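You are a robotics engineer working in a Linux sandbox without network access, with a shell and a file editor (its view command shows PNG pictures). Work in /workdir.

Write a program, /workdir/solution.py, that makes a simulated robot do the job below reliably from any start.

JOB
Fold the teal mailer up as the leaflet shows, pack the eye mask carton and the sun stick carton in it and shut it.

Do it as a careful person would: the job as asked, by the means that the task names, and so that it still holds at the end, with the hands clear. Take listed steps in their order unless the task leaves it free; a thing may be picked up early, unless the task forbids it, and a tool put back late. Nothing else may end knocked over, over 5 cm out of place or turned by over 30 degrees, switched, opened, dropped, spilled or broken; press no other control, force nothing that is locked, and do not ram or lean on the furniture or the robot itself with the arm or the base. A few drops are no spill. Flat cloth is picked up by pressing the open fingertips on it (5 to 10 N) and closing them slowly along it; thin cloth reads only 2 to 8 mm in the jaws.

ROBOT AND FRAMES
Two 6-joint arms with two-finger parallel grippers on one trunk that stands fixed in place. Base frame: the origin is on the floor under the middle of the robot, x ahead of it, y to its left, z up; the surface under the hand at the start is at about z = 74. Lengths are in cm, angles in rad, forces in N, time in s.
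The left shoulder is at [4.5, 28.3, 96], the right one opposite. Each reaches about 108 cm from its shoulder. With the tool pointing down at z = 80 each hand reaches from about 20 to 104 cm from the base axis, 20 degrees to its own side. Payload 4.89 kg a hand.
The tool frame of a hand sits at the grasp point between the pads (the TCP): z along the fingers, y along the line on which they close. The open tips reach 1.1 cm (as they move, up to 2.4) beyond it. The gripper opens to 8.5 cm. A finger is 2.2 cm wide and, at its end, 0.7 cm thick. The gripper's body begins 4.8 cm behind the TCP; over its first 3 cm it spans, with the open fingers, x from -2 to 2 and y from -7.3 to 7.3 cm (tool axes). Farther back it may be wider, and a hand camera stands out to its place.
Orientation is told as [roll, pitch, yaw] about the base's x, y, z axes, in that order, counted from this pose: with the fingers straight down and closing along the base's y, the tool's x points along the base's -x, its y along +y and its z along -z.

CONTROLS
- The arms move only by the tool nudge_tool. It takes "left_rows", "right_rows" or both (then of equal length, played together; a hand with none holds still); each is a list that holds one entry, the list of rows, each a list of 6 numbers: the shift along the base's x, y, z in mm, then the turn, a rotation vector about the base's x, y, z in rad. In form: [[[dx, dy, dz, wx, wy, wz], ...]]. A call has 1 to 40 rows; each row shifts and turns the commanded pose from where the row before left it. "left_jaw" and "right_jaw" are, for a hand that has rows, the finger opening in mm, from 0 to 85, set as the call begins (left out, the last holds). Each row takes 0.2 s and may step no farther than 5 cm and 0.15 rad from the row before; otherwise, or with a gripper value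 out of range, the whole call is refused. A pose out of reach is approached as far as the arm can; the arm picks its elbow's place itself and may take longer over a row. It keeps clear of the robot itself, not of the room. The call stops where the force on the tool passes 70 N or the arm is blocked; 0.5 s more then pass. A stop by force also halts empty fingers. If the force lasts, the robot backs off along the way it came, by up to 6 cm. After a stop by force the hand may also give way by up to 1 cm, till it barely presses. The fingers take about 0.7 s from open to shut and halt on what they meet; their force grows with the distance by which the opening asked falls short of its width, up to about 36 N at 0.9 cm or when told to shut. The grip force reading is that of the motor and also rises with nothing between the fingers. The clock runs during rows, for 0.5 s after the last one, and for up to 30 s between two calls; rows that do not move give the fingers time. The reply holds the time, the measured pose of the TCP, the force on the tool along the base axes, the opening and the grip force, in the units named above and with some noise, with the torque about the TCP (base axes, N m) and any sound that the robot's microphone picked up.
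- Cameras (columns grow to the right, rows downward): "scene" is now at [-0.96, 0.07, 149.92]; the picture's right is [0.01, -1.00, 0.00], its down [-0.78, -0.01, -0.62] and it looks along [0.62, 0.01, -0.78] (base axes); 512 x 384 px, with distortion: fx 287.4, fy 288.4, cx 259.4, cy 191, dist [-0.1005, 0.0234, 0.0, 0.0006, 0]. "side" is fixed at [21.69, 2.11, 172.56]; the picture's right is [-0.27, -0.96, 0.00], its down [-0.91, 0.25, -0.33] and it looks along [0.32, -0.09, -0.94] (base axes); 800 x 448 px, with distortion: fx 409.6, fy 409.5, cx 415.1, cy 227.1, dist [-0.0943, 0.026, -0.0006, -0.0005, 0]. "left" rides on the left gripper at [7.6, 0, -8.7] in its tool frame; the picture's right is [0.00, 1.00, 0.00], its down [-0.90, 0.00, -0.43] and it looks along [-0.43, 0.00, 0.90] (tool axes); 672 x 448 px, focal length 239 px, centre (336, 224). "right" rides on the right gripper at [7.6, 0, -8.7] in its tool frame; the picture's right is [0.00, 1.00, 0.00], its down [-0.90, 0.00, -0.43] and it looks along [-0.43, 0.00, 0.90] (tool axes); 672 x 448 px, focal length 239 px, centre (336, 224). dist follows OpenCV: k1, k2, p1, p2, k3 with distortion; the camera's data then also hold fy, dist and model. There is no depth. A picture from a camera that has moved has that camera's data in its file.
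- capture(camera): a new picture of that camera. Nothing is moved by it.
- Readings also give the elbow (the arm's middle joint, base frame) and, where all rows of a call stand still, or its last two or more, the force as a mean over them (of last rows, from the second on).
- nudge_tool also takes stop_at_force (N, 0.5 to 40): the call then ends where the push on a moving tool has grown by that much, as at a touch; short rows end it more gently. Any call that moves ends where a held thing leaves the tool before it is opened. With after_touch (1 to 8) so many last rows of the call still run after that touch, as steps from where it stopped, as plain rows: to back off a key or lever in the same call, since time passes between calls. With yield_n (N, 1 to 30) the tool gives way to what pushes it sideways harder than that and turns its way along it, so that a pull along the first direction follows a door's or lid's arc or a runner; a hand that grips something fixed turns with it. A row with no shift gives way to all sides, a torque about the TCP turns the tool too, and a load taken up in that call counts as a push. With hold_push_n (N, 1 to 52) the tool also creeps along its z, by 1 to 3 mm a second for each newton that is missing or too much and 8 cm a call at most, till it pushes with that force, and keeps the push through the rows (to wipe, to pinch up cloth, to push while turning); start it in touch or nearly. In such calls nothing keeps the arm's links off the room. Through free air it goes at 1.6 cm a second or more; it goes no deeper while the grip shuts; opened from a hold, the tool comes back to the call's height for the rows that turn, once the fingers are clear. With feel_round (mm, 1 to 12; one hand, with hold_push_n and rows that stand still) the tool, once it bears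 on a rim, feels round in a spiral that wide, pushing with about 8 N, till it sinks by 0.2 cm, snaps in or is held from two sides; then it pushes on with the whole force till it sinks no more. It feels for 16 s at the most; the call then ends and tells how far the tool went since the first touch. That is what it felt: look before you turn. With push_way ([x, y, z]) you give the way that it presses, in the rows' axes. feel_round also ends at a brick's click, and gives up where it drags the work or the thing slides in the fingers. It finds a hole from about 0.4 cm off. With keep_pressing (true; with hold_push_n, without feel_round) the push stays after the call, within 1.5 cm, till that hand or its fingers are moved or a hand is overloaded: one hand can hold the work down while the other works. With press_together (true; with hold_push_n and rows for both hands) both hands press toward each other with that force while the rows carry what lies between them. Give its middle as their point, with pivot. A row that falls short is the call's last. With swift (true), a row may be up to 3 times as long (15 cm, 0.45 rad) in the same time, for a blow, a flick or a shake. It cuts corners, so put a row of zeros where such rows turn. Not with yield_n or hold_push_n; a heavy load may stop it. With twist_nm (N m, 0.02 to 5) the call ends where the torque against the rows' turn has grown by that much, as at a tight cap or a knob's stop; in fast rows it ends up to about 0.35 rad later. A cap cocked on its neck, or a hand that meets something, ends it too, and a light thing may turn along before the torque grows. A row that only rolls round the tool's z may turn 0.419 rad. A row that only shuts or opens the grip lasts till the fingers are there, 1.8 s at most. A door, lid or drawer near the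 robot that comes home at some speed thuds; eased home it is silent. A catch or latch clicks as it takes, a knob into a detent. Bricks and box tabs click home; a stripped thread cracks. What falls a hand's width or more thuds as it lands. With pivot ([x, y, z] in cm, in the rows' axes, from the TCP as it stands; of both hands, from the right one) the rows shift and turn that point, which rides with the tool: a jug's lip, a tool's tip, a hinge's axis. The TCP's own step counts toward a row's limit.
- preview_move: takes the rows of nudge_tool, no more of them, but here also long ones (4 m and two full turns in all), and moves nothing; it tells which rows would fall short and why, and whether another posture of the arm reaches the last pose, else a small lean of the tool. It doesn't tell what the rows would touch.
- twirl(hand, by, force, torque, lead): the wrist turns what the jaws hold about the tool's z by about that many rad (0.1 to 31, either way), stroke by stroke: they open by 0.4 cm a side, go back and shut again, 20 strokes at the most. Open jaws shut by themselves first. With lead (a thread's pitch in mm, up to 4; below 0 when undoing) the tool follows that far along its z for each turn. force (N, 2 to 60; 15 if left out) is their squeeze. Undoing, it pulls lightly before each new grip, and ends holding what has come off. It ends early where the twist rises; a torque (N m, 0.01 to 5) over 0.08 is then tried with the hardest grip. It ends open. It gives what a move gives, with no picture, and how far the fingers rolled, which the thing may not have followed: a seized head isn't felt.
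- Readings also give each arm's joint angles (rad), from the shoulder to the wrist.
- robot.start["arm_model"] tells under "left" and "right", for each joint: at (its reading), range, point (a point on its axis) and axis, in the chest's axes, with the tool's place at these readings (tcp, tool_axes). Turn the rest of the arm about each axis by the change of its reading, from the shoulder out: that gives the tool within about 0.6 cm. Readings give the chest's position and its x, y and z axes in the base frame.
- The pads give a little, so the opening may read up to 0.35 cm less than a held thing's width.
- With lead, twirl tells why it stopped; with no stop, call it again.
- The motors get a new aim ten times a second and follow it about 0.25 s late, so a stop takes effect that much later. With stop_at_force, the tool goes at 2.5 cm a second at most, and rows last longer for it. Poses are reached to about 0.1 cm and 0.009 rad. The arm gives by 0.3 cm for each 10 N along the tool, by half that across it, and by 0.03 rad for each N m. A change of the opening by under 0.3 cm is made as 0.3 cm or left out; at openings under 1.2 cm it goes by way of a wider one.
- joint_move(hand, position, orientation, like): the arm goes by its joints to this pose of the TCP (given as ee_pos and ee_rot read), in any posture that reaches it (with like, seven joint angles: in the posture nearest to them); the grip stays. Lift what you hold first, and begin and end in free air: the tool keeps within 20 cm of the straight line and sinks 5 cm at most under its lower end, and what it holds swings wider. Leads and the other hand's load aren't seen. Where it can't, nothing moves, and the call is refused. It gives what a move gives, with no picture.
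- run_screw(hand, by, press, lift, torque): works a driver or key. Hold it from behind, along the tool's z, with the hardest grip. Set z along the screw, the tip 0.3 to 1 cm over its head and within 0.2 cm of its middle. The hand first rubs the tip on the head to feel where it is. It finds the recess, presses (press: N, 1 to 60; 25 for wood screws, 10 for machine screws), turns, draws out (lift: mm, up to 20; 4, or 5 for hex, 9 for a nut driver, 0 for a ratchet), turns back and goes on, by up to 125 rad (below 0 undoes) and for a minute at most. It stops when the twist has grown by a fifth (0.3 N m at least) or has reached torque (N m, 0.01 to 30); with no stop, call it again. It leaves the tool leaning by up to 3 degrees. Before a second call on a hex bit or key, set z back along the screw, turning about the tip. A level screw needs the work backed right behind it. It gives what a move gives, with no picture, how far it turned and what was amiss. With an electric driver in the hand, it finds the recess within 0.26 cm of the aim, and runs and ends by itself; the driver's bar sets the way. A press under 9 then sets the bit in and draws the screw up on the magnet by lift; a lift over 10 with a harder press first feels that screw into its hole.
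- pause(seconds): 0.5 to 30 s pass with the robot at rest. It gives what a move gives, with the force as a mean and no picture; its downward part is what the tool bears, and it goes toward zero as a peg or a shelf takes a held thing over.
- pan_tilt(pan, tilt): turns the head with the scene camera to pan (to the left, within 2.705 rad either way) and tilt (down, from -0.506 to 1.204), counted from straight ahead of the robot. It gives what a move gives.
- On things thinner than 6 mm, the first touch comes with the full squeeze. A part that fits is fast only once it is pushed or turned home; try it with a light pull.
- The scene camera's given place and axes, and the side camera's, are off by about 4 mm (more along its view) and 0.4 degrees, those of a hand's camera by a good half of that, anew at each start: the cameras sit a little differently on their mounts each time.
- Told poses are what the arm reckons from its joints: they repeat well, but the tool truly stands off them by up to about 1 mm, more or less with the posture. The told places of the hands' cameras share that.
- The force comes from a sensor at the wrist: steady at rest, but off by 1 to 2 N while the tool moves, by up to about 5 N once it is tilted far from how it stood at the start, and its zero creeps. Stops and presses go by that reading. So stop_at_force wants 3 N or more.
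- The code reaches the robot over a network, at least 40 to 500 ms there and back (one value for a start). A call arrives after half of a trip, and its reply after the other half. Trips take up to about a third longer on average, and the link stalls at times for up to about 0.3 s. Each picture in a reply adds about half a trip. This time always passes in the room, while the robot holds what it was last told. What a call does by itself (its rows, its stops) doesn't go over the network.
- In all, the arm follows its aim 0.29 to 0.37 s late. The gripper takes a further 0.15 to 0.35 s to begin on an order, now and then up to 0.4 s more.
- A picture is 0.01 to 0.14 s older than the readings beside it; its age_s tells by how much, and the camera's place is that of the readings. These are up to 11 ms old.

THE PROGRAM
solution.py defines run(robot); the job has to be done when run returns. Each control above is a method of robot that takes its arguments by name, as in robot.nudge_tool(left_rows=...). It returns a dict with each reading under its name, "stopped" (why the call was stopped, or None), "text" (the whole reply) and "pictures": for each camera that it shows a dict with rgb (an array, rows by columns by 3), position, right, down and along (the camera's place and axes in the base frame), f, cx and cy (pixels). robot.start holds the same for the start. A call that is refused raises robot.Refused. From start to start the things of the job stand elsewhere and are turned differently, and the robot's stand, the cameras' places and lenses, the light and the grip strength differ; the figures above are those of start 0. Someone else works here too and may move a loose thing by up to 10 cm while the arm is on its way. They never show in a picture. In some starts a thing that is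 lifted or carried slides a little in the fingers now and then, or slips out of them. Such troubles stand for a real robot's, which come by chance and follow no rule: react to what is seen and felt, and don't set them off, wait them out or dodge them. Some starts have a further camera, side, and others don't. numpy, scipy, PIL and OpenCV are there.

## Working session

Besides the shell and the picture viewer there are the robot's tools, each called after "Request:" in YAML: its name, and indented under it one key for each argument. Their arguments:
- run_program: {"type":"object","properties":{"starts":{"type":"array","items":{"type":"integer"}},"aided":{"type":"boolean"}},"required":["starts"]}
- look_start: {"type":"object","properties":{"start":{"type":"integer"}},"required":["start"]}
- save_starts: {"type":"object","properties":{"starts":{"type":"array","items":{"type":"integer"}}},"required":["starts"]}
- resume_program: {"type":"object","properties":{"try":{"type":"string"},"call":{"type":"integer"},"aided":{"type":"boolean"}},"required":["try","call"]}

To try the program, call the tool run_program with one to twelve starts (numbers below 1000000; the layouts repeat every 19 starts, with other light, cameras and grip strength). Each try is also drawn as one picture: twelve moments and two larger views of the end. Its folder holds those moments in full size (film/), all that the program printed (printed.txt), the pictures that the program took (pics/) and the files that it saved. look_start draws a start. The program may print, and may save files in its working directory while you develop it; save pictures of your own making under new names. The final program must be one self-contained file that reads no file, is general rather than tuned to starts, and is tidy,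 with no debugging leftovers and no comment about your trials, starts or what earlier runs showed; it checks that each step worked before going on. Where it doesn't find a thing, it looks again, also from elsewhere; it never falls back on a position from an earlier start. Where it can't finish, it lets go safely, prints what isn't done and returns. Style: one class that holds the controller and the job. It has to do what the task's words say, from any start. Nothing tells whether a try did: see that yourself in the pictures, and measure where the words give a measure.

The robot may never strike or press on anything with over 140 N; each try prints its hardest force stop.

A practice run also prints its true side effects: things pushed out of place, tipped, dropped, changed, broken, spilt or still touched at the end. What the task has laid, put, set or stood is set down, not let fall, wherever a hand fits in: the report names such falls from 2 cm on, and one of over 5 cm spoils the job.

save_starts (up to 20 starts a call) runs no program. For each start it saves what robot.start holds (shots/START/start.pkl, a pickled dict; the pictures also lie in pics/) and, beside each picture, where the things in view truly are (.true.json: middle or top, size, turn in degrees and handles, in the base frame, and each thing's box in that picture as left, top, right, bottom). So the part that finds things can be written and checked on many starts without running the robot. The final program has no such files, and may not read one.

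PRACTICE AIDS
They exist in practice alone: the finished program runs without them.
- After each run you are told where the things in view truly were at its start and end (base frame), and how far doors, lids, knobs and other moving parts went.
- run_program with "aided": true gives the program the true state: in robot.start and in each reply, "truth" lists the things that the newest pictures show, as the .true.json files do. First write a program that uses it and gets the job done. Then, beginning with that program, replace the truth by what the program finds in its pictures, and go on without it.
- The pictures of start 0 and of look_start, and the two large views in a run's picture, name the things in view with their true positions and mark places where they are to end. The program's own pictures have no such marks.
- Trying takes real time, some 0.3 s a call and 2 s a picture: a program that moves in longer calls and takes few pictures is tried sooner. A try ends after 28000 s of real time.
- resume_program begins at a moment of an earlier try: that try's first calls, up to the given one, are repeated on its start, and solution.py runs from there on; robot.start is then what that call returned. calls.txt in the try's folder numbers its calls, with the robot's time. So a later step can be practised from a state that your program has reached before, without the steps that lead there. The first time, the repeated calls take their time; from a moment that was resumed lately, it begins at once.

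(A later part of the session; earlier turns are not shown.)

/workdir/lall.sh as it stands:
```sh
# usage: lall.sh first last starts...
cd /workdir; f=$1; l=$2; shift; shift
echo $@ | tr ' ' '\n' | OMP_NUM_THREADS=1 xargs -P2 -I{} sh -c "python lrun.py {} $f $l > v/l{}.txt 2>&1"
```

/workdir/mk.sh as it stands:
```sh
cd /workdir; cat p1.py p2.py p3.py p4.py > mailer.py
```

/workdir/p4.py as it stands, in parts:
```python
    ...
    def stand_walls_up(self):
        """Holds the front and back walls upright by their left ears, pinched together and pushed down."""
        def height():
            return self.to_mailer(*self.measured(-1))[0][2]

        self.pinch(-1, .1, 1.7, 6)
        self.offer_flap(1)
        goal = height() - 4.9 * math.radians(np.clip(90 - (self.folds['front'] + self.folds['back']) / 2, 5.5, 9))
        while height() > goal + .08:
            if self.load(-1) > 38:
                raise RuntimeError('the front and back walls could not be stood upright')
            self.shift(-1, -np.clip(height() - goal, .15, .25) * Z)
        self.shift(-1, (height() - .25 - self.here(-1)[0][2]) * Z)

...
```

```bash
cd /workdir && cat lrun.py; for s in 22 24 27 23 25 26 29 34 36 37 19 30; do echo "--- $s"; grep -n "== 4" -B1 runs/041_start$s/log.txt | cut -c1-200; n=$(grep "== 4" runs/041_start$s/log.txt | sed 's/\[\([0-9]*\).*/\1/'); awk -v n=$n '$1>n && $1<n+20' runs/041_start$s/trace.txt | grep -E " l\(" | cut -c1-150 | sed -n 4,14p; done
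```

```text
import sys,os,time,pickle; sys.path.insert(0,'/workdir')
import lsim,dev
s=int(sys.argv[1]); first=int(sys.argv[2]) if len(sys.argv)>2 else 0; last=int(sys.argv[3]) if len(sys.argv)>3 else 99
os.makedirs(f'/workdir/l/{s}',exist_ok=True); os.chdir(f'/workdir/l/{s}'); t=time.time(); r=lsim.Sim(s); st=None
if first: st='state%d.pkl'%(first-1); r.load(pickle.load(open(st,'rb'))[1])
dev.run(r,st,first,last); print('real %.0f s'%(time.time()-t)); r.render(); r.render(-60,50); r.save(f'/workdir/v/l{s}.png',2)
--- 22
19-[88 t200] locate 1 mis 0.00 (39.7 -0.3 73.99 -88.3) err 0.05 -0.02 -0.3 B=81/81 F=84/81
20:[88 t200] == 4 fold the right ears in Fmax 30 4
92 t207 L796 l(-9.0 0.2 1.7)F(0 0 1)w0.3 | box 0.2 0.0 1 t0 
93 t208 L807 l(-9.0 0.2 1.8)F(-0 1 0)w0.3 | box 0.1 0.1 1 t0 
94 t209 L829 l(-9.0 0.2 1.7)F(-1 0 6)w0.3 | box 0.1 0.1 1 t0 
95 t210 L829 l(-9.0 0.2 1.7)F(-1 -1 11)w0.3 | box 0.1 0.1 1 t0 
96 t211 L829 l(-8.9 0.2 1.7)F(-2 -2 19)w0.3 | box 0.1 0.1 1 t0 
97 t212 L829 l(-8.9 0.2 1.7)F(-1 -4 23)w0.3 | box 0.1 0.1 1 t0 
98 t213 L829 l(-8.9 0.2 1.3)F(-0 -3 21)w0.3 | box 0.1 0.1 1 t0 F=86 B=85
99 t214 L829 l(-8.9 0.3 1.2)F(-1 -1 21)w0.3 | box 0.1 0.1 1 t0 LFe=89 LBe=90
100 t215 L830 l(-9.0 0.2 1.2)F(2 1 6)w0.3 | box 0.1 0.0 1 t0 F=88 B=87
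102 t219 L863 l(-9.3 0.2 1.2)F(1 0 6)w0.3 r(24.8 -3.4 1.5)F(0 0 2)w0.0 | box -0.2 -0.1 0 t0 
103 t223 L864 l(-9.3 0.2 1.2)F(-0 1 6)w0.3 r(15.5 -3.4 8.3)F(1 1 1)w0.0 | box -0.3 -0.2 -1 t0 Ro=52 Rt=8 Ri=7
--- 24
21-[98 t223] locate 1 mis 0.02 (54.2 -0.1 73.95 -89.2) err -0.01 -0.14 -0.2 B=81/80 F=85/81
22:[98 t223] == 4 fold the right ears in Fmax 27 3
102 t231 L796 l(-9.0 0.2 1.8)F(-1 -1 -1)w0.3 | box 0.2 0.0 0 t0 
103 t232 L807 l(-8.9 0.2 1.8)F(-1 -1 -1)w0.3 | box 0.2 0.0 1 t0 
104 t233 L829 l(-8.9 0.2 1.7)F(-1 -2 4)w0.3 | box 0.2 0.1 1 t0 LFe=89
105 t234 L829 l(-8.9 0.2 1.7)F(-2 -3 9)w0.3 | box 0.2 0.1 1 t0 
106 t235 L829 l(-8.9 0.2 1.7)F(-1 -5 15)w0.3 | box 0.2 0.1 1 t0 
107 t236 L829 l(-8.9 0.2 1.6)F(-0 -4 18)w0.3 | box 0.2 0.1 1 t0 
108 t237 L829 l(-8.9 0.2 1.2)F(-0 -4 15)w0.3 | box 0.2 0.1 1 t0 F=88 B=86
109 t238 L830 l(-8.9 0.2 1.2)F(-1 -1 2)w0.3 | box 0.2 0.1 1 t0 
111 t242 L863 l(-9.3 0.2 1.2)F(-0 -2 4)w0.3 r(24.7 -3.5 1.5)F(0 0 0)w0.0 | box -0.4 -0.0 0 t0 
112 t247 L864 l(-9.4 0.2 1.2)F(-1 -1 3)w0.3 r(15.5 -3.5 8.3)F(2 0 -1)w0.0 | box -0.4 -0.1 -1 t0 LBe=90 Ro=52 Rt=8 Ri=7
116 t257 L869 l(-9.4 0.2 1.2)F(-1 -1 3)w0.3 r(8.1 -0.5 2.0)F(-1 -0 2)w4.0 | box -0.4 -0.1 -1 t0 Rt=99 Ri=52
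--- 27
27-[120 t276] locate 1 mis 0.01 (44.6 0.2 74.02 -89.3) err -0.07 0.09 -0.3 B=81/80 F=84/82
28:[120 t276] == 4 fold the right ears in Fmax 30 4
124 t284 L796 l(-8.8 0.0 1.7)F(0 0 0)w0.3 | box 0.3 -0.0 -1 t0 
125 t286 L807 l(-8.8 0.1 1.8)F(-0 0 0)w0.3 | box 0.2 0.0 -0 t0 
126 t287 L829 l(-8.8 0.1 1.6)F(0 -0 3)w0.3 | box 0.2 0.0 -0 t0 LFe=89
127 t288 L829 l(-8.8 0.1 1.6)F(0 -2 9)w0.3 | box 0.2 0.0 -0 t0 
128 t289 L829 l(-8.8 0.1 1.3)F(-0 -2 8)w0.3 | box 0.2 0.0 -0 t0 F=86 B=84
129 t290 L829 l(-8.7 0.1 1.1)F(-0 -1 8)w0.3 | box 0.2 0.0 -0 t0 F=88 B=86
130 t291 L830 l(-8.8 0.1 1.1)F(0 2 5)w0.3 | box 0.2 0.0 -0 t0 
132 t296 L863 l(-9.2 -0.0 1.1)F(0 -1 5)w0.3 r(24.6 -3.2 1.5)F(1 -1 1)w0.0 | box -0.3 -0.0 0 t0 
133 t300 L864 l(-9.3 -0.0 1.1)F(-1 -0 5)w0.3 r(15.3 -3.2 8.3)F(2 -1 -1)w0.0 | box -0.3 -0.0 0 t1 Ro=53 Rt=8 Ri=7
134 t304 L865 l(-9.3 0.0 1.1)F(-1 0 5)w0.3 r(13.8 -0.2 9.5)F(2 -2 1)w0.0 | box -0.3 0.2 1 t1 LBe=90 Ro=64 Rt=6
135 t306 L866 l(-9.3 0.0 1.1)F(-0 1 5)w0.3 r(12.1 -0.1 9.2)F(3 -1 0)w4.0 | box -0.3 0.2 1 t1 Ro=82 Ri=5 RFe=88 RBe=88
--- 23
19-[88 t218] locate 1 mis 0.01 (49.6 0.3 74.00 -89.0) err 0.02 0.05 -0.0 B=81/81 F=85/82
20:[88 t218] == 4 fold the right ears in Fmax 28 4
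92 t227 L796 l(-8.9 0.2 1.8)F(-1 1 -1)w0.3 | box 0.2 0.1 1 t0 
93 t229 L807 l(-8.8 0.2 1.8)F(-2 1 -0)w0.3 | box 0.3 0.1 1 t0 
94 t230 L829 l(-8.8 0.2 1.8)F(1 1 4)w0.3 | box 0.3 0.1 1 t0 
95 t231 L829 l(-8.8 0.2 1.8)F(-2 -2 10)w0.3 | box 0.3 0.1 1 t0 
96 t232 L829 l(-8.9 0.2 1.7)F(-1 -3 16)w0.3 | box 0.3 0.1 1 t0 
97 t233 L829 l(-8.8 0.2 1.7)F(-2 -3 20)w0.3 | box 0.3 0.1 1 t0 
98 t234 L829 l(-8.9 0.3 1.4)F(-1 -1 19)w0.3 | box 0.3 0.1 1 t0 F=86 B=84
99 t236 L829 l(-8.8 0.3 1.2)F(-1 -0 17)w0.3 | box 0.3 0.1 1 t0 F=89 B=87
100 t237 L830 l(-8.9 0.2 1.1)F(-0 1 2)w0.3 | box 0.2 0.1 1 t0 
103 t246 L864 l(-9.3 0.2 1.1)F(-1 -0 4)w0.3 r(15.3 -3.5 8.3)F(3 -1 0)w0.0 | box -0.3 -0.3 -1 t0 LFe=90 LBe=90 Ro=52 Rt=8 Ri=7
104 t249 L865 l(-9.3 0.2 1.1)F(-1 1 3)w0.3 r(14.0 -0.4 9.5)F(2 -1 0)w0.0 | box -0.3 -0.2 -1 t0 Ro=63 Rt=6 Ri=5
--- 25
22-[100 t238] locate 1 mis 0.00 (49.5 -0.1 73.97 -87.4) err 0.02 -0.15 -0.4 B=82/81 F=85/81
23:[100 t238] == 4 fold the right ears in Fmax 28 2
104 t247 L796 l(-8.9 0.1 1.8)F(-0 -0 -0)w0.3 | box 0.1 -0.0 0 t0 
105 t248 L807 l(-8.9 0.1 1.8)F(-0 -0 -0)w0.3 | box 0.2 0.1 0 t0 
106 t249 L829 l(-8.9 0.1 1.7)F(-0 -1 3)w0.3 | box 0.2 0.1 0 t0 
107 t250 L829 l(-8.8 0.1 1.7)F(-0 -3 9)w0.3 | box 0.2 0.1 0 t0 LFe=90
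108 t252 L829 l(-8.9 0.1 1.6)F(-0 -3 10)w0.3 | box 0.2 0.1 0 t0 F=83
109 t252 L829 l(-8.8 0.1 1.3)F(-0 -3 9)w0.3 | box 0.2 0.1 0 t0 F=87 B=86
110 t254 L830 l(-8.9 0.1 1.3)F(-1 -2 2)w0.3 | box 0.1 0.1 0 t0 
112 t258 L863 l(-9.3 0.0 1.3)F(-0 -1 4)w0.3 r(24.7 -3.4 1.6)F(-1 0 0)w0.0 | box -0.3 -0.1 0 t0 
113 t262 L864 l(-9.3 0.0 1.3)F(-1 -1 3)w0.3 r(15.4 -3.4 8.3)F(-1 -0 -1)w0.0 | box -0.3 -0.1 0 t1 Ro=52 Rt=8 Ri=7
117 t272 L869 l(-9.3 0.0 1.3)F(-1 -1 3)w0.3 r(8.1 -0.4 2.0)F(-1 -0 1)w4.0 | box -0.3 -0.1 0 t0 Rt=98 Ri=53
119 t277 L871 l(-9.2 0.0 1.2)F(3 -1 2)w0.3 r(8.6 -0.4 2.1)F(-3 1 0)w2.0 | box 0.1 -0.1 0 t0 LFe=86 LBe=86 Rt=88 Ri=76
--- 26
19-[88 t212] locate 1 mis 0.01 (49.7 -0.3 73.93 -89.2) err -0.03 0.01 -0.2 B=80/81 F=85/82
20:[88 t212] == 4 fold the right ears in Fmax 27 4
92 t219 L796 l(-8.9 0.1 1.8)F(-0 -0 0)w0.3 | box 0.3 0.0 0 t0 
93 t220 L807 l(-9.0 0.1 1.8)F(-0 -1 0)w0.3 | box 0.2 0.1 -0 t0 LFe=88
94 t222 L829 l(-9.0 0.1 1.7)F(0 -1 3)w0.3 | box 0.2 0.1 -0 t0 
95 t222 L829 l(-8.9 0.1 1.7)F(-1 -3 10)w0.3 | box 0.2 0.1 -0 t0 
96 t224 L829 l(-8.9 0.1 1.7)F(-0 -2 14)w0.3 | box 0.2 0.1 -0 t0 LBe=89
97 t225 L829 l(-8.9 0.1 1.3)F(0 -1 12)w0.3 | box 0.2 0.1 -0 t0 F=86 B=85
98 t226 L829 l(-8.8 0.1 1.2)F(0 -1 11)w0.3 | box 0.2 0.1 -0 t0 F=88 B=86 LFe=90
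99 t227 L830 l(-8.9 0.0 1.2)F(0 -1 3)w0.3 | box 0.1 -0.0 -0 t0 
101 t232 L863 l(-9.1 -0.0 1.2)F(0 -1 3)w0.3 r(24.7 -3.4 1.5)F(1 -0 1)w0.0 | box -0.0 0.0 0 t0 
103 t240 L865 l(-9.1 0.0 1.2)F(-0 -0 4)w0.3 r(13.8 -0.4 9.6)F(2 -1 1)w0.0 | box -0.1 0.1 0 t0 Ro=64
104 t242 L866 l(-9.1 -0.0 1.2)F(0 -0 3)w0.3 r(12.2 -0.3 9.3)F(2 0 1)w4.0 | box -0.0 0.0 0 t0 Ro=82 Rt=5 Ri=4 RFe=88 RBe=88
--- 29
21-[98 t217] locate 1 mis 0.00 (44.9 0.0 74.00 -88.9) err 0.03 0.01 0.1 B=80/80 F=84/81
22:[98 t217] == 4 fold the right ears in Fmax 30 5
102 t224 L796 l(-9.0 0.1 1.8)F(0 -1 0)w0.3 | box 0.1 -0.0 -0 t0 
103 t225 L807 l(-8.9 0.0 1.8)F(1 -0 1)w0.3 | box 0.2 -0.0 -0 t0 
104 t226 L829 l(-8.9 0.0 1.7)F(0 -1 4)w0.3 | box 0.2 -0.0 -0 t0 
105 t227 L829 l(-8.9 0.0 1.7)F(1 -2 11)w0.3 | box 0.2 -0.0 -0 t0 
106 t228 L829 l(-8.8 0.0 1.7)F(-0 -4 17)w0.3 | box 0.2 -0.0 -0 t0 
107 t228 L829 l(-8.9 0.1 1.5)F(1 -3 18)w0.3 | box 0.2 -0.0 -0 t0 F=83 B=82
108 t229 L829 l(-8.9 0.1 1.1)F(1 -3 14)w0.3 | box 0.2 -0.0 -0 t0 F=88 B=86
109 t230 L830 l(-9.0 0.0 1.1)F(1 -1 3)w0.3 | box 0.1 -0.1 -0 t0 
111 t234 L863 l(-9.3 0.1 1.1)F(1 -1 4)w0.3 r(24.6 -3.4 1.5)F(2 3 -1)w0.0 | box -0.2 0.0 0 t0 LFe=89 LBe=89
112 t239 L864 l(-9.3 0.1 1.1)F(-1 -0 4)w0.3 r(15.3 -3.4 8.3)F(2 3 -1)w0.0 | box -0.3 0.0 0 t0 Ro=53 Rt=8 Ri=7
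113 t242 L865 l(-9.3 0.1 1.1)F(0 1 3)w0.3 r(13.9 -0.4 9.5)F(2 3 -0)w0.0 | box -0.3 0.1 0 t0 Ro=64 Rt=6 Ri=5
--- 34
19-[88 t210] locate 1 mis 0.02 (54.7 -1.7 73.98 -89.6) err 0.07 -0.06 0.4 B=82/81 F=84/81
20:[88 t210] == 4 fold the right ears in Fmax 28 2
92 t218 L796 l(-8.8 0.1 1.7)F(-0 0 0)w0.3 | box 0.2 -0.1 1 t0 
93 t219 L807 l(-8.9 0.0 1.8)F(-0 -0 0)w0.3 | box 0.2 -0.0 -0 t0 LFe=89
94 t220 L829 l(-8.9 0.1 1.7)F(-0 -1 4)w0.3 | box 0.2 -0.0 -0 t0 
95 t221 L829 l(-8.8 0.1 1.7)F(-0 -2 9)w0.3 | box 0.2 -0.0 -0 t0 
96 t222 L829 l(-8.7 0.1 1.6)F(0 -4 14)w0.3 | box 0.2 -0.0 -0 t0 LBe=90
97 t223 L829 l(-8.8 0.1 1.2)F(-0 -3 11)w0.3 | box 0.2 -0.0 -0 t0 F=86 B=85
98 t224 L829 l(-8.8 0.1 1.1)F(0 1 11)w0.3 | box 0.2 -0.0 -0 t0 
99 t225 L830 l(-8.8 0.1 1.1)F(-1 2 4)w0.3 | box 0.2 -0.0 -0 t0 
101 t229 L863 l(-9.2 -0.0 1.1)F(1 -1 5)w0.3 r(24.7 -3.4 1.6)F(-0 -0 -1)w0.0 | box -0.2 -0.2 -0 t0 
102 t233 L864 l(-9.2 -0.0 1.1)F(-1 -1 5)w0.3 r(15.4 -3.4 8.4)F(1 0 -2)w0.0 | box -0.3 -0.2 -1 t1 F=88 B=87 LFe=91 Ro=52 Rt=8 Ri=7
103 t237 L865 l(-9.2 0.0 1.1)F(-1 0 5)w0.3 r(13.9 -0.4 9.7)F(1 -0 -0)w0.0 | box -0.3 -0.1 -0 t0 Ro=63 Rt=6 Ri=5
--- 36
21-[99 t212] locate 1 mis 0.00 (54.4 -0.1 74.00 -88.5) err 0.08 0.12 0.5 B=81/80 F=84/81
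22:[99 t212] == 4 fold the right ears in Fmax 26 4
103 t219 L796 l(-9.0 0.2 1.8)F(-0 0 0)w0.3 | box 0.2 0.1 2 t0 
104 t220 L807 l(-9.1 0.2 1.8)F(-0 -0 0)w0.3 | box 0.1 0.2 2 t0 
105 t221 L829 l(-9.1 0.2 1.7)F(-1 -1 5)w0.3 | box 0.1 0.2 2 t0 
106 t222 L829 l(-9.0 0.2 1.7)F(-1 -2 10)w0.3 | box 0.1 0.2 2 t0 
107 t222 L829 l(-9.0 0.2 1.6)F(-1 -3 15)w0.3 | box 0.1 0.2 2 t0 LBe=89
108 t223 L829 l(-9.0 0.2 1.4)F(-1 -0 14)w0.3 | box 0.1 0.2 2 t0 F=84 B=83
109 t224 L829 l(-9.0 0.2 1.2)F(-1 -0 13)w0.3 | box 0.1 0.2 2 t0 F=87 B=86 LFe=88
110 t225 L830 l(-9.0 0.2 1.2)F(-1 1 4)w0.3 | box 0.1 0.2 2 t0 
112 t229 L863 l(-9.2 0.2 1.1)F(0 -1 3)w0.3 r(24.9 -4.0 1.5)F(-1 -2 1)w0.0 | box -0.1 -0.2 -1 t0 
113 t233 L864 l(-9.1 0.2 1.1)F(-1 -1 3)w0.3 r(15.6 -4.0 8.2)F(-0 -2 0)w0.0 | box -0.2 -0.4 -2 t0 LFe=90 Ro=51 Rt=9 Ri=8
114 t236 L865 l(-9.1 0.2 1.1)F(-1 -1 4)w0.3 r(14.1 -0.4 9.6)F(0 -2 0)w0.0 | box -0.2 -0.3 -2 t0 Ro=63 Rt=6 Ri=5
--- 37
21-[98 t224] locate 1 mis 0.00 (49.8 -0.2 73.99 -89.1) err 0.07 -0.06 -0.1 B=79/80 F=85/81
22:[98 t224] == 4 fold the right ears in Fmax 28 3
102 t232 L796 l(-8.9 0.1 1.7)F(-0 0 0)w0.3 | box 0.2 -0.1 0 t0 
103 t233 L807 l(-8.9 0.1 1.7)F(-0 0 0)w0.3 | box 0.2 0.0 1 t0 
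104 t234 L829 l(-8.9 0.1 1.7)F(-0 -1 4)w0.3 | box 0.2 0.0 1 t0 
105 t235 L829 l(-8.9 0.1 1.7)F(-1 -2 10)w0.3 | box 0.2 0.0 1 t0 
106 t236 L829 l(-8.9 0.1 1.6)F(-1 -3 16)w0.3 | box 0.2 0.0 1 t0 
107 t237 L829 l(-8.9 0.1 1.4)F(-1 -2 13)w0.3 | box 0.2 0.0 1 t0 F=85 B=83
108 t238 L829 l(-8.9 0.1 1.1)F(0 -2 12)w0.3 | box 0.2 0.0 1 t0 F=88 B=86
109 t239 L830 l(-8.9 0.1 1.0)F(1 1 4)w0.3 | box 0.2 0.0 1 t0 
111 t244 L863 l(-9.2 0.1 1.0)F(0 0 4)w0.3 r(24.8 -3.4 1.6)F(-1 0 1)w0.0 | box -0.2 -0.2 0 t0 
112 t248 L864 l(-9.3 0.0 1.0)F(-1 0 4)w0.3 r(15.5 -3.4 8.3)F(0 0 0)w0.0 | box -0.3 -0.3 -1 t0 LFe=90 LBe=90 Ro=52 Rt=8 Ri=7
113 t251 L865 l(-9.3 0.0 1.0)F(-1 0 4)w0.3 r(14.1 -0.4 9.6)F(-1 -1 1)w0.0 | box -0.3 -0.2 -1 t0 Ro=62 Rt=6 Ri=5
--- 19
27-[121 t253] locate 1 mis 0.01 (39.5 -0.2 74.01 -89.8) err 0.01 -0.08 -0.8 B=79/81 F=84/81
28:[121 t253] == 4 fold the right ears in Fmax 31 3
125 t260 L796 l(-8.9 -0.0 1.7)F(-1 0 1)w0.3 | box 0.2 -0.0 1 t0 
126 t261 L807 l(-8.8 0.0 1.8)F(-0 0 0)w0.3 | box 0.2 0.0 1 t0 LBe=89
127 t262 L829 l(-8.8 0.0 1.7)F(-0 -0 6)w0.3 | box 0.2 0.1 0 t0 
128 t263 L829 l(-8.9 0.0 1.7)F(-0 -2 10)w0.3 | box 0.2 0.1 0 t0 
129 t264 L829 l(-8.8 0.1 1.4)F(-1 -2 11)w0.3 | box 0.2 0.1 0 t0 F=84 B=84
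130 t264 L829 l(-8.8 0.1 1.2)F(0 0 11)w0.3 | box 0.2 0.1 0 t0 F=87 B=86
131 t266 L829 l(-8.8 0.1 0.9)F(-0 1 10)w0.3 | box 0.2 0.1 0 t0 F=90 B=90
132 t266 L830 l(-8.8 0.1 0.9)F(1 2 5)w0.3 | box 0.2 0.0 0 t0 
134 t269 L834 l(-9.4 -5.2 0.9)F(-0 0 1)w3.2 | box -0.6 -3.6 11 t0 F=81 B=81 LFe=87 LBe=88
136 t271 L791 l(-9.0 -0.4 7.6)F(-2 1 8)w3.2 | box -0.4 -3.3 11 t19 B=69 lid=36 tuck=23 Lo=3
137 t273 L792 l(-8.9 0.2 2.1)F(-0 0 8)w3.2 | box -0.3 -2.2 11 t46 B=46 lid=82 tuck=51
--- 30
21-[98 t239] locate 1 mis 0.00 (39.8 -2.2 73.98 -89.7) err -0.00 -0.21 0.3 B=82/81 F=84/81
22:[98 t239] == 4 fold the right ears in Fmax 29 3
102 t248 L796 l(-9.0 0.1 1.7)F(0 -1 1)w0.3 | box -0.0 0.0 1 t0 
103 t249 L807 l(-9.0 0.1 1.7)F(0 0 0)w0.3 | box -0.0 -0.0 0 t0 
104 t250 L829 l(-9.0 0.1 1.7)F(-0 0 2)w0.3 | box -0.0 -0.0 0 t0 
105 t251 L829 l(-9.0 0.1 1.7)F(-1 -2 10)w0.3 | box -0.0 -0.0 0 t0 
106 t252 L829 l(-9.0 0.1 1.5)F(1 -2 12)w0.3 | box -0.0 -0.0 0 t0 F=83
107 t254 L829 l(-9.0 0.1 1.1)F(0 -2 11)w0.3 | box -0.0 -0.0 0 t0 F=87 B=86
108 t255 L830 l(-9.0 0.1 1.1)F(-0 -1 6)w0.3 | box -0.0 -0.0 0 t0 
110 t260 L863 l(-9.3 0.1 1.1)F(0 -1 5)w0.3 r(24.8 -3.2 1.6)F(1 -2 -0)w0.0 | box -0.3 -0.1 -0 t0 
111 t265 L864 l(-9.3 0.1 1.1)F(0 -1 5)w0.3 r(15.4 -3.3 8.4)F(1 -2 -1)w0.0 | box -0.3 -0.2 -0 t0 Ro=52 Rt=8 Ri=7
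112 t268 L865 l(-9.3 0.1 1.1)F(0 -1 5)w0.3 r(14.0 -0.3 9.6)F(1 -2 -1)w0.0 | box -0.3 -0.1 -0 t0 Ro=63 Rt=6 Ri=5
113 t271 L866 l(-9.3 0.1 1.1)F(0 -0 5)w0.3 r(12.3 -0.2 9.2)F(1 -3 -1)w4.0 | box -0.3 -0.1 -0 t0 Ro=80 RFe=88 RBe=88
```

```bash
cd /workdir && sed -i "s|/ 2, 5.5, 9))|/ 2, 3, 9))|; s|while height() > goal + .08:|while height() > goal + .13:|" p4.py && sh mk.sh && time sh lall.sh 5 99 14 0; tail -n 22 v/l14.txt v/l0.txt | cut -c1-200
```

```text
==> v/l14.txt <==
[92 t333] locate 1 mis 0.00 (51.4 0.1 73.99 -90.0) err -0.14 0.11 -0.0 lid=-27/-28 Lw=105/102 Rw=103/103
[92 t333] == 6 fold the wings and the tuck flap Fmax 4 4
##  F=85 tuck=55 lid=-28 B=85 | Lw~l.box:3.4 | 
[98 t340] offset eye mask carton 0.0 [ 0.42 -0.    1.94]
[98 t340] picked eye mask carton -1 [ 55.91  37.68 100.  ] w 5.19
[100 t345] offset eye mask carton 0.0 [ 0.42 -0.    1.94]
[107 t354] locate 1 mis 0.00 (51.0 0.1 73.99 -89.5) err -0.16 0.10 -0.2 lid=-29/-29
[107 t354] packed eye mask carton True [51.16  0.49 75.2 ]
[107 t354] == 7 pack the eye mask carton Fmax 3 0
##  F=85 tuck=54 lid=-29 B=85 |  | 
[113 t359] offset sun stick carton 0.25 [ 0.32 -0.    2.24]
[113 t359] picked sun stick carton 1 [ 50.79 -29.6    0.01] w 2.99
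[115 t365] offset sun stick carton 0.25 [0.32 0.   2.24]
[122 t374] locate 1 mis 0.00 (51.0 0.1 73.99 -89.3) err -0.14 0.09 -0.0 lid=-29/-29
[122 t374] packed sun stick carton True [50.71 -0.02 77.  ]
[122 t374] == 8 pack the sun stick carton Fmax 0 1
##  F=85 tuck=54 lid=-29 B=85 |  | 
[140 t410] locate 1 mis 0.00 (51.0 0.0 73.99 -89.6) err -0.21 0.08 -0.3 lid=91/92
[140 t410] == 9 shut the lid Fmax 21 16
##  F=85 tuck=87 lid=92 B=91 |  | 
The mailer is folded, packed and shut.
real 99 s

==> v/l0.txt <==
[92 t364] locate 1 mis 0.00 (46.6 0.1 73.99 -89.7) err -0.12 0.02 0.3 lid=-27/-28 Lw=105/102 Rw=104/103
[92 t364] == 6 fold the wings and the tuck flap Fmax 4 4
##  F=85 tuck=55 lid=-28 B=85 | Lw~l.box:3.1 | 
[98 t369] offset eye mask carton 0.0 [ 0.35 -0.    1.94]
[98 t369] picked eye mask carton -1 [ 48.11  32.06 179.99] w 5.19
[100 t375] offset eye mask carton 0.0 [0.34 0.   1.94]
[107 t384] locate 1 mis 0.00 (46.2 0.1 73.99 -89.3) err -0.11 -0.03 0.4 lid=-28/-29
[107 t384] packed eye mask carton True [46.3   0.45 75.2 ]
[107 t384] == 7 pack the eye mask carton Fmax 3 0
##  F=85 tuck=54 lid=-29 B=85 |  | 
[113 t390] offset sun stick carton 0.5 [ 0.28 -0.    2.23]
[113 t390] picked sun stick carton 1 [ 52.77 -31.31  15.  ] w 2.99
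[115 t396] offset sun stick carton 0.5 [0.28 0.   2.23]
[122 t405] locate 1 mis 0.00 (46.2 0.1 73.99 -89.5) err -0.15 -0.04 0.2 lid=-28/-29
[122 t405] packed sun stick carton True [45.9   0.28 77.  ]
[122 t405] == 8 pack the sun stick carton Fmax 0 1
##  F=85 tuck=54 lid=-29 B=85 |  | 
[140 t440] locate 1 mis 0.00 (46.1 0.1 73.99 -89.4) err -0.22 -0.01 0.2 lid=91/92
[140 t440] == 9 shut the lid Fmax 21 16
##  F=85 tuck=87 lid=92 B=91 |  | 
The mailer is folded, packed and shut.
real 99 s
real	1m39.322s
user	3m15.139s
sys	0m0.252s
```

```bash
cd /workdir && cp devsol.py solution.py && mkdir -p old/044 && cp p1.py p2.py p3.py p4.py old/044/
```

```text
(no output)
```

Request:
run_program:
  starts: [19,30,34,24,27,39,40,47,50,51,52,54]
  aided: true

```text
start 19: the program ran to its end; ended at 531 s after 258 calls; force stops 0; side effects: none; picture: runs/044_start19/film.png
truly, at the start (base frame, cm): teal mailer middle [68.3, 2.4, 74.1], turned 125.0 degrees; eye mask carton middle [48.5, 26.8, 74.9], turned -162.0 degrees; teal mailer inside top [68.0, 2.2, 74.3], turned 125.0 degrees; sun stick carton middle [52.6, -31.4, 74.9], turned -165.0 degrees; pink rugby ball middle [72.5, 37.0, 79.6], turned 93.0 degrees; teal mailer left lid wing middle [61.6, -15.0, 74.1], turned to 0.0 degrees (shut 90.0, open 0.0); teal mailer left back ear middle [68.5, -11.1, 74.1], turned to 0.0 degrees (shut 90.0, open 0.0); teal mailer right front ear middle [68.2, 16.0, 74.1], turned to -0.0 degrees (shut 90.0, open 0.0); teal mailer left inner wall middle [79.2, -12.9, 74.1], turned to -0.0 degrees (shut 90.0, open 0.0); teal mailer right inner wall middle [57.5, 17.8, 74.1], turned to -0.0 degrees (shut 90.0, open 0.0); teal mailer left wall top middle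 [77.3, -10.3, 74.1], turned to -0.0 degrees (shut 90.0, open 0.0); teal mailer right wall top middle [59.3, 15.2, 74.1], turned to -0.0 degrees (shut 90.0, open 0.0); teal mailer left outer wall middle [75.4, -7.6, 74.1], turned to -0.0 degrees (shut 90.0, open 0.0); teal mailer tuck flap middle [49.7, -10.8, 74.1], turned to -0.0 degrees (shut 90.0, open 0.0); teal mailer right outer wall middle [61.2, 12.5, 74.1], turned to -0.0 degrees (shut 90.0, open 0.0); teal mailer lid middle [55.6, -6.5, 74.1], turned to -0.0 degrees (shut 90.0, open 0.0)
truly, at the end (base frame, cm): teal mailer middle [48.1, -0.1, 74.1], turned -91.0 degrees; eye mask carton middle [47.7, -0.3, 75.2], turned 90.0 degrees; teal mailer inside top [48.5, -0.1, 74.3], turned -91.0 degrees; sun stick carton middle [48.0, -0.5, 77.0], turned -91.0 degrees; teal mailer left wall top middle [48.3, 8.9, 80.0], turned to 94.7 degrees (shut 90.0, open 0.0); teal mailer right wall top middle [48.0, -9.2, 80.1], turned to 89.7 degrees (shut 90.0, open 0.0); teal mailer left lid wing middle [48.4, 7.8, 77.7], turned to 96.9 degrees (shut 90.0, open 0.0); teal mailer left outer wall middle [48.3, 9.2, 77.1], turned to 89.6 degrees (shut 90.0, open 0.0); teal mailer left back ear middle [51.0, 8.8, 76.9], turned to 89.4 degrees (shut 90.0, open 0.0); teal mailer left inner wall middle [48.3, 8.5, 77.1], turned to 84.6 degrees (shut 90.0, open 0.0); teal mailer right back ear middle [50.7, -9.2, 76.9], turned to 89.4 degrees (shut 90.0, open 0.0); teal mailer right lid wing middle [48.1, -8.1, 77.7], turned to 96.6 degrees (shut 90.0, open 0.0); teal mailer left front ear middle [45.5, 8.9, 77.0], turned to 89.4 degrees (shut 90.0, open 0.0); teal mailer right outer wall middle [48.0, -9.5, 77.1], turned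 to 89.5 degrees (shut 90.0, open 0.0); teal mailer right inner wall middle [48.0, -8.8, 77.2], turned to 89.6 degrees (shut 90.0, open 0.0); teal mailer lid middle [48.2, -0.1, 79.8], turned to 91.5 degrees (shut 90.0, open 0.0)
truly, parts that move: teal mailer left lid wing turns from 90 (shut) to 0 (open) degrees: 0 at the start, 0 to 163.8 on the way, 96.9 at the end; teal mailer left back ear turns from 90 (shut) to 0 (open) degrees: 0 at the start, -9.5 to 146.5 on the way, 89.4 at the end; teal mailer right front ear turns from 90 (shut) to 0 (open) degrees: -0 at the start, -8 to 149 on the way, 89.4 at the end; teal mailer left inner wall turns from 90 (shut) to 0 (open) degrees: -0 at the start, -0.3 to 108 on the way, 84.6 at the end; teal mailer right inner wall turns from 90 (shut) to 0 (open) degrees: -0 at the start, -0 to 108.2 on the way, 89.6 at the end; teal mailer left wall top turns from 90 (shut) to 0 (open) degrees: -0 at the start, -0.9 to 99.1 on the way, 94.7 at the end; teal mailer right wall top turns from 90 (shut) to 0 (open) degrees: -0 at the start, -0 to 98.6 on the way, 89.7 at the end; teal mailer left outer wall turns from 90 (shut) to 0 (open) degrees: -0 at the start, -0.1 to 90.4 on the way, 89.6 at the end
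The mailer is folded, packed and shut.

start 30: the program ran to its end; ended at 571 s after 246 calls; force stops 0; side effects: none; picture: runs/044_start30/film.png
truly, at the start (base frame, cm): teal mailer middle [56.4, -11.7, 74.1], turned -60.0 degrees; eye mask carton middle [51.0, 23.1, 74.9], turned -39.0 degrees; teal mailer inside top [56.7, -11.5, 74.3], turned -60.0 degrees; sun stick carton middle [48.5, -44.9, 74.9], turned 70.0 degrees; pink rugby ball middle [72.5, 27.0, 79.6], turned 93.0 degrees; teal mailer right front ear middle [55.2, -25.2, 74.1], turned to -0.0 degrees (shut 90.0, open 0.0); teal mailer left lid wing middle [64.7, 5.0, 74.1], turned to 0.0 degrees (shut 90.0, open 0.0); teal mailer right wall top middle [64.1, -25.2, 74.1], turned to -0.0 degrees (shut 90.0, open 0.0); teal mailer right outer wall middle [62.5, -22.4, 74.1], turned to -0.0 degrees (shut 90.0, open 0.0); teal mailer right inner wall middle [65.7, -28.0, 74.1], turned to -0.0 degrees (shut 90.0, open 0.0); teal mailer left back ear middle [57.6, 1.8, 74.1], turned to 0.0 degrees (shut 90.0, open 0.0); teal mailer front wall middle [49.6, -15.6, 74.1], turned to 0.0 degrees (shut 90.0, open 0.0); teal mailer left inner wall middle [47.1, 4.6, 74.1], turned to -0.0 degrees (shut 90.0, open 0.0); teal mailer left wall top middle [48.7, 1.8, 74.1], turned to -0.0 degrees (shut 90.0, open 0.0); teal mailer tuck flap middle [76.2, -0.3, 74.1], turned to -0.0 degrees (shut 90.0, open 0.0); teal mailer lid middle [69.9, -4.0, 74.1], turned to -0.0 degrees (shut 90.0, open 0.0)
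truly, at the end (base frame, cm): teal mailer middle [47.7, -0.3, 74.1], turned -93.0 degrees; eye mask carton middle [47.3, -0.4, 75.2], turned -94.0 degrees; teal mailer inside top [48.1, -0.4, 74.3], turned -93.0 degrees; sun stick carton middle [47.5, -0.5, 77.0], turned 87.0 degrees; teal mailer left wall top middle [48.1, 8.7, 80.0], turned to 94.9 degrees (shut 90.0, open 0.0); teal mailer right wall top middle [47.2, -9.4, 80.0], turned to 91.1 degrees (shut 90.0, open 0.0); teal mailer left lid wing middle [48.2, 7.6, 77.7], turned to 97.2 degrees (shut 90.0, open 0.0); teal mailer left outer wall middle [48.1, 9.0, 77.1], turned to 89.6 degrees (shut 90.0, open 0.0); teal mailer left back ear middle [50.8, 8.5, 76.9], turned to 89.4 degrees (shut 90.0, open 0.0); teal mailer left inner wall middle [48.1, 8.3, 77.1], turned to 84.4 degrees (shut 90.0, open 0.0); teal mailer left front ear middle [45.3, 8.8, 77.0], turned to 89.4 degrees (shut 90.0, open 0.0); teal mailer right back ear middle [49.9, -9.5, 76.9], turned to 89.4 degrees (shut 90.0, open 0.0); teal mailer right lid wing middle [47.4, -8.3, 77.7], turned to 96.5 degrees (shut 90.0, open 0.0); teal mailer right outer wall middle [47.2, -9.7, 77.1], turned to 89.5 degrees (shut 90.0, open 0.0); teal mailer right inner wall middle [47.2, -9.0, 77.2], turned to 88.2 degrees (shut 90.0, open 0.0); teal mailer lid middle [47.7, -0.4, 79.8], turned to 91.5 degrees (shut 90.0, open 0.0)
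truly, parts that move: teal mailer right front ear turns from 90 (shut) to 0 (open) degrees: -0 at the start, -7.6 to 146.1 on the way, 89.4 at the end; teal mailer left lid wing turns from 90 (shut) to 0 (open) degrees: 0 at the start, 0 to 164 on the way, 97.2 at the end; teal mailer right wall top turns from 90 (shut) to 0 (open) degrees: -0 at the start, -0 to 99 on the way, 91.1 at the end; teal mailer right outer wall turns from 90 (shut) to 0 (open) degrees: -0 at the start, -0 to 90.3 on the way, 89.5 at the end; teal mailer right inner wall turns from 90 (shut) to 0 (open) degrees: -0 at the start, -0 to 108.3 on the way, 88.2 at the end; teal mailer left back ear turns from 90 (shut) to 0 (open) degrees: 0 at the start, -9.2 to 149.3 on the way, 89.4 at the end; teal mailer front wall turns from 90 (shut) to 0 (open) degrees: 0 at the start, 0 to 138.5 on the way, 89.1 at the end; teal mailer left inner wall turns from 90 (shut) to 0 (open) degrees: -0 at the start, -0.2 to 108.5 on the way, 84.4 at the end
The mailer is folded, packed and shut.

start 34: the program ran to its end; ended at 529 s after 237 calls; force stops 0; side effects: none; picture: runs/044_start34/film.png
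truly, at the start (base frame, cm): teal mailer middle [69.0, -10.8, 74.1], turned -95.0 degrees; eye mask carton middle [69.5, 27.0, 74.9], turned -154.0 degrees; teal mailer inside top [69.4, -10.8, 74.3], turned -95.0 degrees; sun stick carton middle [75.8, -37.8, 74.9], turned -8.0 degrees; pink rugby ball middle [87.5, 27.0, 79.6], turned 93.0 degrees; teal mailer left inner wall middle [70.7, 7.9, 74.1], turned to -0.0 degrees (shut 90.0, open 0.0); teal mailer left wall top middle [70.4, 4.7, 74.1], turned to -0.0 degrees (shut 90.0, open 0.0); teal mailer left front ear middle [62.3, 1.0, 74.1], turned to -0.0 degrees (shut 90.0, open 0.0); teal mailer left outer wall middle [70.1, 1.5, 74.1], turned to -0.0 degrees (shut 90.0, open 0.0); teal mailer left back ear middle [77.7, -0.4, 74.1], turned to 0.0 degrees (shut 90.0, open 0.0); teal mailer left lid wing middle [85.4, -1.9, 74.1], turned to 0.0 degrees (shut 90.0, open 0.0); teal mailer front wall middle [61.2, -10.1, 74.1], turned to 0.0 degrees (shut 90.0, open 0.0)
truly, at the end (base frame, cm): teal mailer middle [62.1, 0.0, 74.1], turned -92.0 degrees; eye mask carton middle [61.7, -0.1, 75.2], turned 88.0 degrees; teal mailer inside top [62.5, 0.0, 74.3], turned -92.0 degrees; sun stick carton middle [62.1, 0.0, 77.0], turned 88.0 degrees; teal mailer left wall top middle [62.4, 9.0, 80.1], turned to 90.4 degrees (shut 90.0, open 0.0); teal mailer right wall top middle [61.8, -9.0, 80.1], turned to 86.8 degrees (shut 90.0, open 0.0); teal mailer left lid wing middle [62.5, 7.9, 77.7], turned to 96.4 degrees (shut 90.0, open 0.0); teal mailer left outer wall middle [62.4, 9.3, 77.1], turned to 89.5 degrees (shut 90.0, open 0.0); teal mailer left back ear middle [65.1, 8.9, 76.9], turned to 89.4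 degrees (shut 90.0, open 0.0); teal mailer left inner wall middle [62.4, 8.6, 77.2], turned to 88.9 degrees (shut 90.0, open 0.0); teal mailer right back ear middle [64.5, -9.1, 76.9], turned to 89.4 degrees (shut 90.0, open 0.0); teal mailer left front ear middle [59.6, 9.1, 77.0], turned to 89.4 degrees (shut 90.0, open 0.0); teal mailer right lid wing middle [62.0, -8.0, 77.7], turned to 96.5 degrees (shut 90.0, open 0.0); teal mailer right outer wall middle [61.8, -9.4, 77.1], turned to 89.5 degrees (shut 90.0, open 0.0); teal mailer right inner wall middle [61.8, -8.6, 77.2], turned to 92.5 degrees (shut 90.0, open 0.0); teal mailer lid middle [62.1, 0.0, 79.8], turned to 91.5 degrees (shut 90.0, open 0.0)
truly, parts that move: teal mailer left inner wall turns from 90 (shut) to 0 (open) degrees: -0 at the start, -0.3 to 108.9 on the way, 88.9 at the end; teal mailer left wall top turns from 90 (shut) to 0 (open) degrees: -0 at the start, -0.8 to 99.1 on the way, 90.4 at the end; teal mailer left front ear turns from 90 (shut) to 0 (open) degrees: -0 at the start, -7.4 to 148.8 on the way, 89.4 at the end; teal mailer left outer wall turns from 90 (shut) to 0 (open) degrees: -0 at the start, -0 to 90.3 on the way, 89.5 at the end; teal mailer left back ear turns from 90 (shut) to 0 (open) degrees: 0 at the start, -7.2 to 146.6 on the way, 89.4 at the end; teal mailer left lid wing turns from 90 (shut) to 0 (open) degrees: 0 at the start, 0 to 163.1 on the way, 96.4 at the end; teal mailer front wall turns from 90 (shut) to 0 (open) degrees: 0 at the start, 0 to 138.4 on the way, 89.1 at the end; teal mailer right front ear turns from 90 (shut) to 0 (open) degrees: -0 at the start, -7.4 to 146.5 on the way, 89.4 at the end
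The mailer is folded, packed and shut.

start 24: the program ran to its end; ended at 529 s after 247 calls; force stops 0; side effects: none; picture: runs/044_start24/film.png
truly, at the start (base frame, cm): teal mailer middle [75.2, 5.3, 74.1], turned -147.0 degrees; eye mask carton middle [64.4, 45.2, 74.9], turned 180.0 degrees; teal mailer inside top [75.5, 4.9, 74.3], turned -147.0 degrees; sun stick carton middle [63.7, -21.8, 74.9], turned 166.0 degrees; pink rugby ball middle [87.5, 42.0, 79.6], turned 93.0 degrees; teal mailer right back ear middle [70.2, -7.3, 74.1], turned to 0.0 degrees (shut 90.0, open 0.0); teal mailer right inner wall middle [59.6, -5.1, 74.1], turned to -0.0 degrees (shut 90.0, open 0.0); teal mailer right lid wing middle [75.2, -13.4, 74.1], turned to 0.0 degrees (shut 90.0, open 0.0); teal mailer right wall top middle [62.2, -3.3, 74.1], turned to -0.0 degrees (shut 90.0, open 0.0); teal mailer left front ear middle [80.3, 17.8, 74.1], turned to -0.0 degrees (shut 90.0, open 0.0); teal mailer right outer wall middle [65.0, -1.5, 74.1], turned to -0.0 degrees (shut 90.0, open 0.0); teal mailer front wall middle [70.9, 11.8, 74.1], turned to 0.0 degrees (shut 90.0, open 0.0); teal mailer right front ear middle [61.7, 5.6, 74.1], turned to -0.0 degrees (shut 90.0, open 0.0); teal mailer back wall middle [79.6, -1.3, 74.1], turned to -0.0 degrees (shut 90.0, open 0.0); teal mailer lid middle [83.8, -7.7, 74.1], turned to -0.0 degrees (shut 90.0, open 0.0); teal mailer tuck flap middle [87.8, -13.8, 74.1], turned to -0.0 degrees (shut 90.0, open 0.0)
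truly, at the end (base frame, cm): teal mailer middle [62.2, -0.1, 74.1], turned -90.0 degrees; eye mask carton middle [61.8, -0.4, 75.2], turned 90.0 degrees; teal mailer inside top [62.6, -0.1, 74.3], turned -90.0 degrees; sun stick carton middle [62.1, 0.3, 77.0], turned -89.0 degrees; teal mailer left wall top middle [62.2, 9.0, 80.1], turned to 90.4 degrees (shut 90.0, open 0.0); teal mailer right wall top middle [62.2, -9.1, 80.1], turned to 85.5 degrees (shut 90.0, open 0.0); teal mailer left lid wing middle [62.3, 7.9, 77.7], turned to 96.9 degrees (shut 90.0, open 0.0); teal mailer left outer wall middle [62.2, 9.3, 77.1], turned to 89.5 degrees (shut 90.0, open 0.0); teal mailer left back ear middle [64.9, 8.9, 76.9], turned to 89.4 degrees (shut 90.0, open 0.0); teal mailer left inner wall middle [62.2, 8.6, 77.2], turned to 88.9 degrees (shut 90.0, open 0.0); teal mailer right back ear middle [64.9, -9.1, 76.9], turned to 89.4 degrees (shut 90.0, open 0.0); teal mailer left front ear middle [59.4, 8.9, 77.0], turned to 89.4 degrees (shut 90.0, open 0.0); teal mailer right lid wing middle [62.3, -7.9, 77.7], turned to 98.8 degrees (shut 90.0, open 0.0); teal mailer right outer wall middle [62.2, -9.4, 77.1], turned to 89.5 degrees (shut 90.0, open 0.0); teal mailer right inner wall middle [62.2, -8.7, 77.2], turned to 93.8 degrees (shut 90.0, open 0.0); teal mailer lid middle [62.2, -0.1, 79.8], turned to 91.5 degrees (shut 90.0, open 0.0)
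truly, parts that move: teal mailer right back ear turns from 90 (shut) to 0 (open) degrees: 0 at the start, -7.1 to 148.2 on the way, 89.4 at the end; teal mailer right inner wall turns from 90 (shut) to 0 (open) degrees: -0 at the start, -0 to 108.7 on the way, 93.8 at the end; teal mailer right lid wing turns from 90 (shut) to 0 (open) degrees: 0 at the start, 0 to 167.1 on the way, 98.8 at the end; teal mailer right wall top turns from 90 (shut) to 0 (open) degrees: -0 at the start, -0 to 99 on the way, 85.5 at the end; teal mailer left front ear turns from 90 (shut) to 0 (open) degrees: -0 at the start, -8 to 151.4 on the way, 89.4 at the end; teal mailer right outer wall turns from 90 (shut) to 0 (open) degrees: -0 at the start, -0 to 90.3 on the way, 89.5 at the end; teal mailer front wall turns from 90 (shut) to 0 (open) degrees: 0 at the start, 0 to 138.7 on the way, 89.1 at the end; teal mailer right front ear turns from 90 (shut) to 0 (open) degrees: -0 at the start, -8 to 149 on the way, 89.4 at the end
The mailer is folded, packed and shut.

start 27: the program ran to its end; ended at 188 s after 91 calls; force stops 1, the hardest at 70 N; side effects: none; picture: runs/044_start27/film.png
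truly, at the start (base frame, cm): teal mailer middle [63.5, -6.2, 74.1], turned 164.0 degrees; eye mask carton middle [52.2, 21.9, 74.9], turned -156.0 degrees; teal mailer inside top [63.4, -6.6, 74.3], turned 164.0 degrees; sun stick carton middle [75.3, -36.8, 74.9], turned -71.0 degrees; teal mailer tuck flap middle [57.1, -28.2, 74.1], turned to -0.0 degrees (shut 90.0, open 0.0); teal mailer left lid wing middle [69.1, -24.0, 74.1], turned to 0.0 degrees (shut 90.0, open 0.0); teal mailer lid middle [59.2, -21.1, 74.1], turned to -0.0 degrees (shut 90.0, open 0.0); teal mailer right front ear middle [55.0, 4.3, 74.1], turned to -0.0 degrees (shut 90.0, open 0.0); teal mailer left back ear middle [72.0, -16.7, 74.1], turned to 0.0 degrees (shut 90.0, open 0.0); teal mailer back wall middle [61.3, -13.8, 74.1], turned to -0.0 degrees (shut 90.0, open 0.0); teal mailer right lid wing middle [49.2, -18.2, 74.1], turned to 0.0 degrees (shut 90.0, open 0.0); teal mailer right wall top middle [48.5, -1.9, 74.1], turned to -0.0 degrees (shut 90.0, open 0.0); teal mailer right inner wall middle [45.5, -1.0, 74.1], turned to -0.0 degrees (shut 90.0, open 0.0); teal mailer right outer wall middle [51.7, -2.8, 74.1], turned to -0.0 degrees (shut 90.0, open 0.0); teal mailer front wall middle [65.7, 1.3, 74.1], turned to 0.0 degrees (shut 90.0, open 0.0); teal mailer right back ear middle [50.7, -10.5, 74.1], turned to 0.0 degrees (shut 90.0, open 0.0)
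truly, at the end (base frame, cm): teal mailer middle [41.5, 0.7, 74.1], turned -99.0 degrees; eye mask carton middle [52.3, 31.5, 74.9], turned 180.0 degrees; teal mailer inside top [41.9, 0.6, 74.3], turned -99.0 degrees; sun stick carton middle [75.3, -36.8, 74.9], turned -71.0 degrees; teal mailer left lid wing middle [49.9, 9.8, 84.6], turned to 0.0 degrees (shut 90.0, open 0.0); teal mailer tuck flap middle [49.5, -0.6, 91.8], turned to 1.1 degrees (shut 90.0, open 0.0); teal mailer right lid wing middle [46.6, -10.6, 84.6], turned to 0.0 degrees (shut 90.0, open 0.0); teal mailer lid middle [48.3, -0.4, 84.6], turned to 0.7 degrees (shut 90.0, open 0.0); teal mailer left back ear middle [48.7, 10.8, 76.9], turned to -1.0 degrees (shut 90.0, open 0.0); teal mailer left front ear middle [37.9, 12.5, 76.9], turned to -0.8 degrees (shut 90.0, open 0.0); teal mailer left inner wall middle [44.5, 19.2, 74.1], turned to 0.9 degrees (shut 90.0, open 0.0); teal mailer left wall top middle [44.0, 16.1, 74.2], turned to -1.0 degrees (shut 90.0, open 0.0); teal mailer left outer wall middle [43.5, 12.8, 74.2], turned to 0.1 degrees (shut 90.0, open 0.0); teal mailer right back ear middle [45.1, -11.2, 76.9], turned to -1.0 degrees (shut 90.0, open 0.0); teal mailer back wall middle [46.9, -0.2, 77.1], turned to 79.2 degrees (shut 90.0, open 0.0); teal mailer front wall middle [36.1, 1.6, 77.0], turned to 78.3 degrees (shut 90.0, open 0.0)
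truly, parts that move: teal mailer tuck flap turns from 90 (shut) to 0 (open) degrees: -0 at the start, -0 to 1.8 on the way, 1.1 at the end; teal mailer left lid wing turns from 90 (shut) to 0 (open) degrees: 0 at the start, 0 to 0 on the way, 0 at the end; teal mailer lid turns from 90 (shut) to 0 (open) degrees: -0 at the start, -0 to 10.7 on the way, 0.7 at the end; teal mailer right front ear turns from 90 (shut) to 0 (open) degrees: -0 at the start, -7.1 to -0 on the way, -0.7 at the end; teal mailer left back ear turns from 90 (shut) to 0 (open) degrees: 0 at the start, -9.1 to 0 on the way, -1 at the end; teal mailer back wall turns from 90 (shut) to 0 (open) degrees: -0 at the start, -0 to 140.5 on the way, 79.2 at the end; teal mailer right lid wing turns from 90 (shut) to 0 (open) degrees: 0 at the start, 0 to 0 on the way, 0 at the end; teal mailer right wall top turns from 90 (shut) to 0 (open) degrees: -0 at the start, -0.1 to 0.1 on the way, -0.1 at the end
Stopped: stopped in row 1 (left hand): the force on the tool passed its limit at 70 N (the readings are from after the stop); the commanded pose is now the measured one. Not done: crease the front and

start 39: the program ran to its end; ended at 547 s after 236 calls; force stops 0; side effects: none; picture: runs/044_start39/film.png
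truly, at the start (base frame, cm): teal mailer middle [71.2, 5.0, 74.1], turned -137.0 degrees; eye mask carton middle [59.2, 28.2, 74.9], turned -80.0 degrees; teal mailer inside top [71.5, 4.7, 74.3], turned -137.0 degrees; sun stick carton middle [77.7, -28.8, 74.9], turned 35.0 degrees; teal mailer right lid wing middle [74.4, -13.4, 74.1], turned to 0.0 degrees (shut 90.0, open 0.0); teal mailer right back ear middle [68.4, -8.2, 74.1], turned to 0.0 degrees (shut 90.0, open 0.0); teal mailer right inner wall middle [57.6, -7.9, 74.1], turned to -0.0 degrees (shut 90.0, open 0.0); teal mailer right wall top middle [59.9, -5.7, 74.1], turned to -0.0 degrees (shut 90.0, open 0.0); pink rugby ball middle [82.5, 42.0, 79.6], turned 93.0 degrees; teal mailer right outer wall middle [62.3, -3.4, 74.1], turned to -0.0 degrees (shut 90.0, open 0.0); teal mailer left front ear middle [74.1, 18.2, 74.1], turned to -0.0 degrees (shut 90.0, open 0.0); teal mailer lid middle [81.9, -6.3, 74.1], turned to -0.0 degrees (shut 90.0, open 0.0); teal mailer back wall middle [76.6, -0.7, 74.1], turned to -0.0 degrees (shut 90.0, open 0.0); teal mailer tuck flap middle [86.9, -11.7, 74.1], turned to -0.0 degrees (shut 90.0, open 0.0); teal mailer front wall middle [65.9, 10.7, 74.1], turned to 0.0 degrees (shut 90.0, open 0.0); teal mailer right front ear middle [57.9, 3.0, 74.1], turned to -0.0 degrees (shut 90.0, open 0.0)
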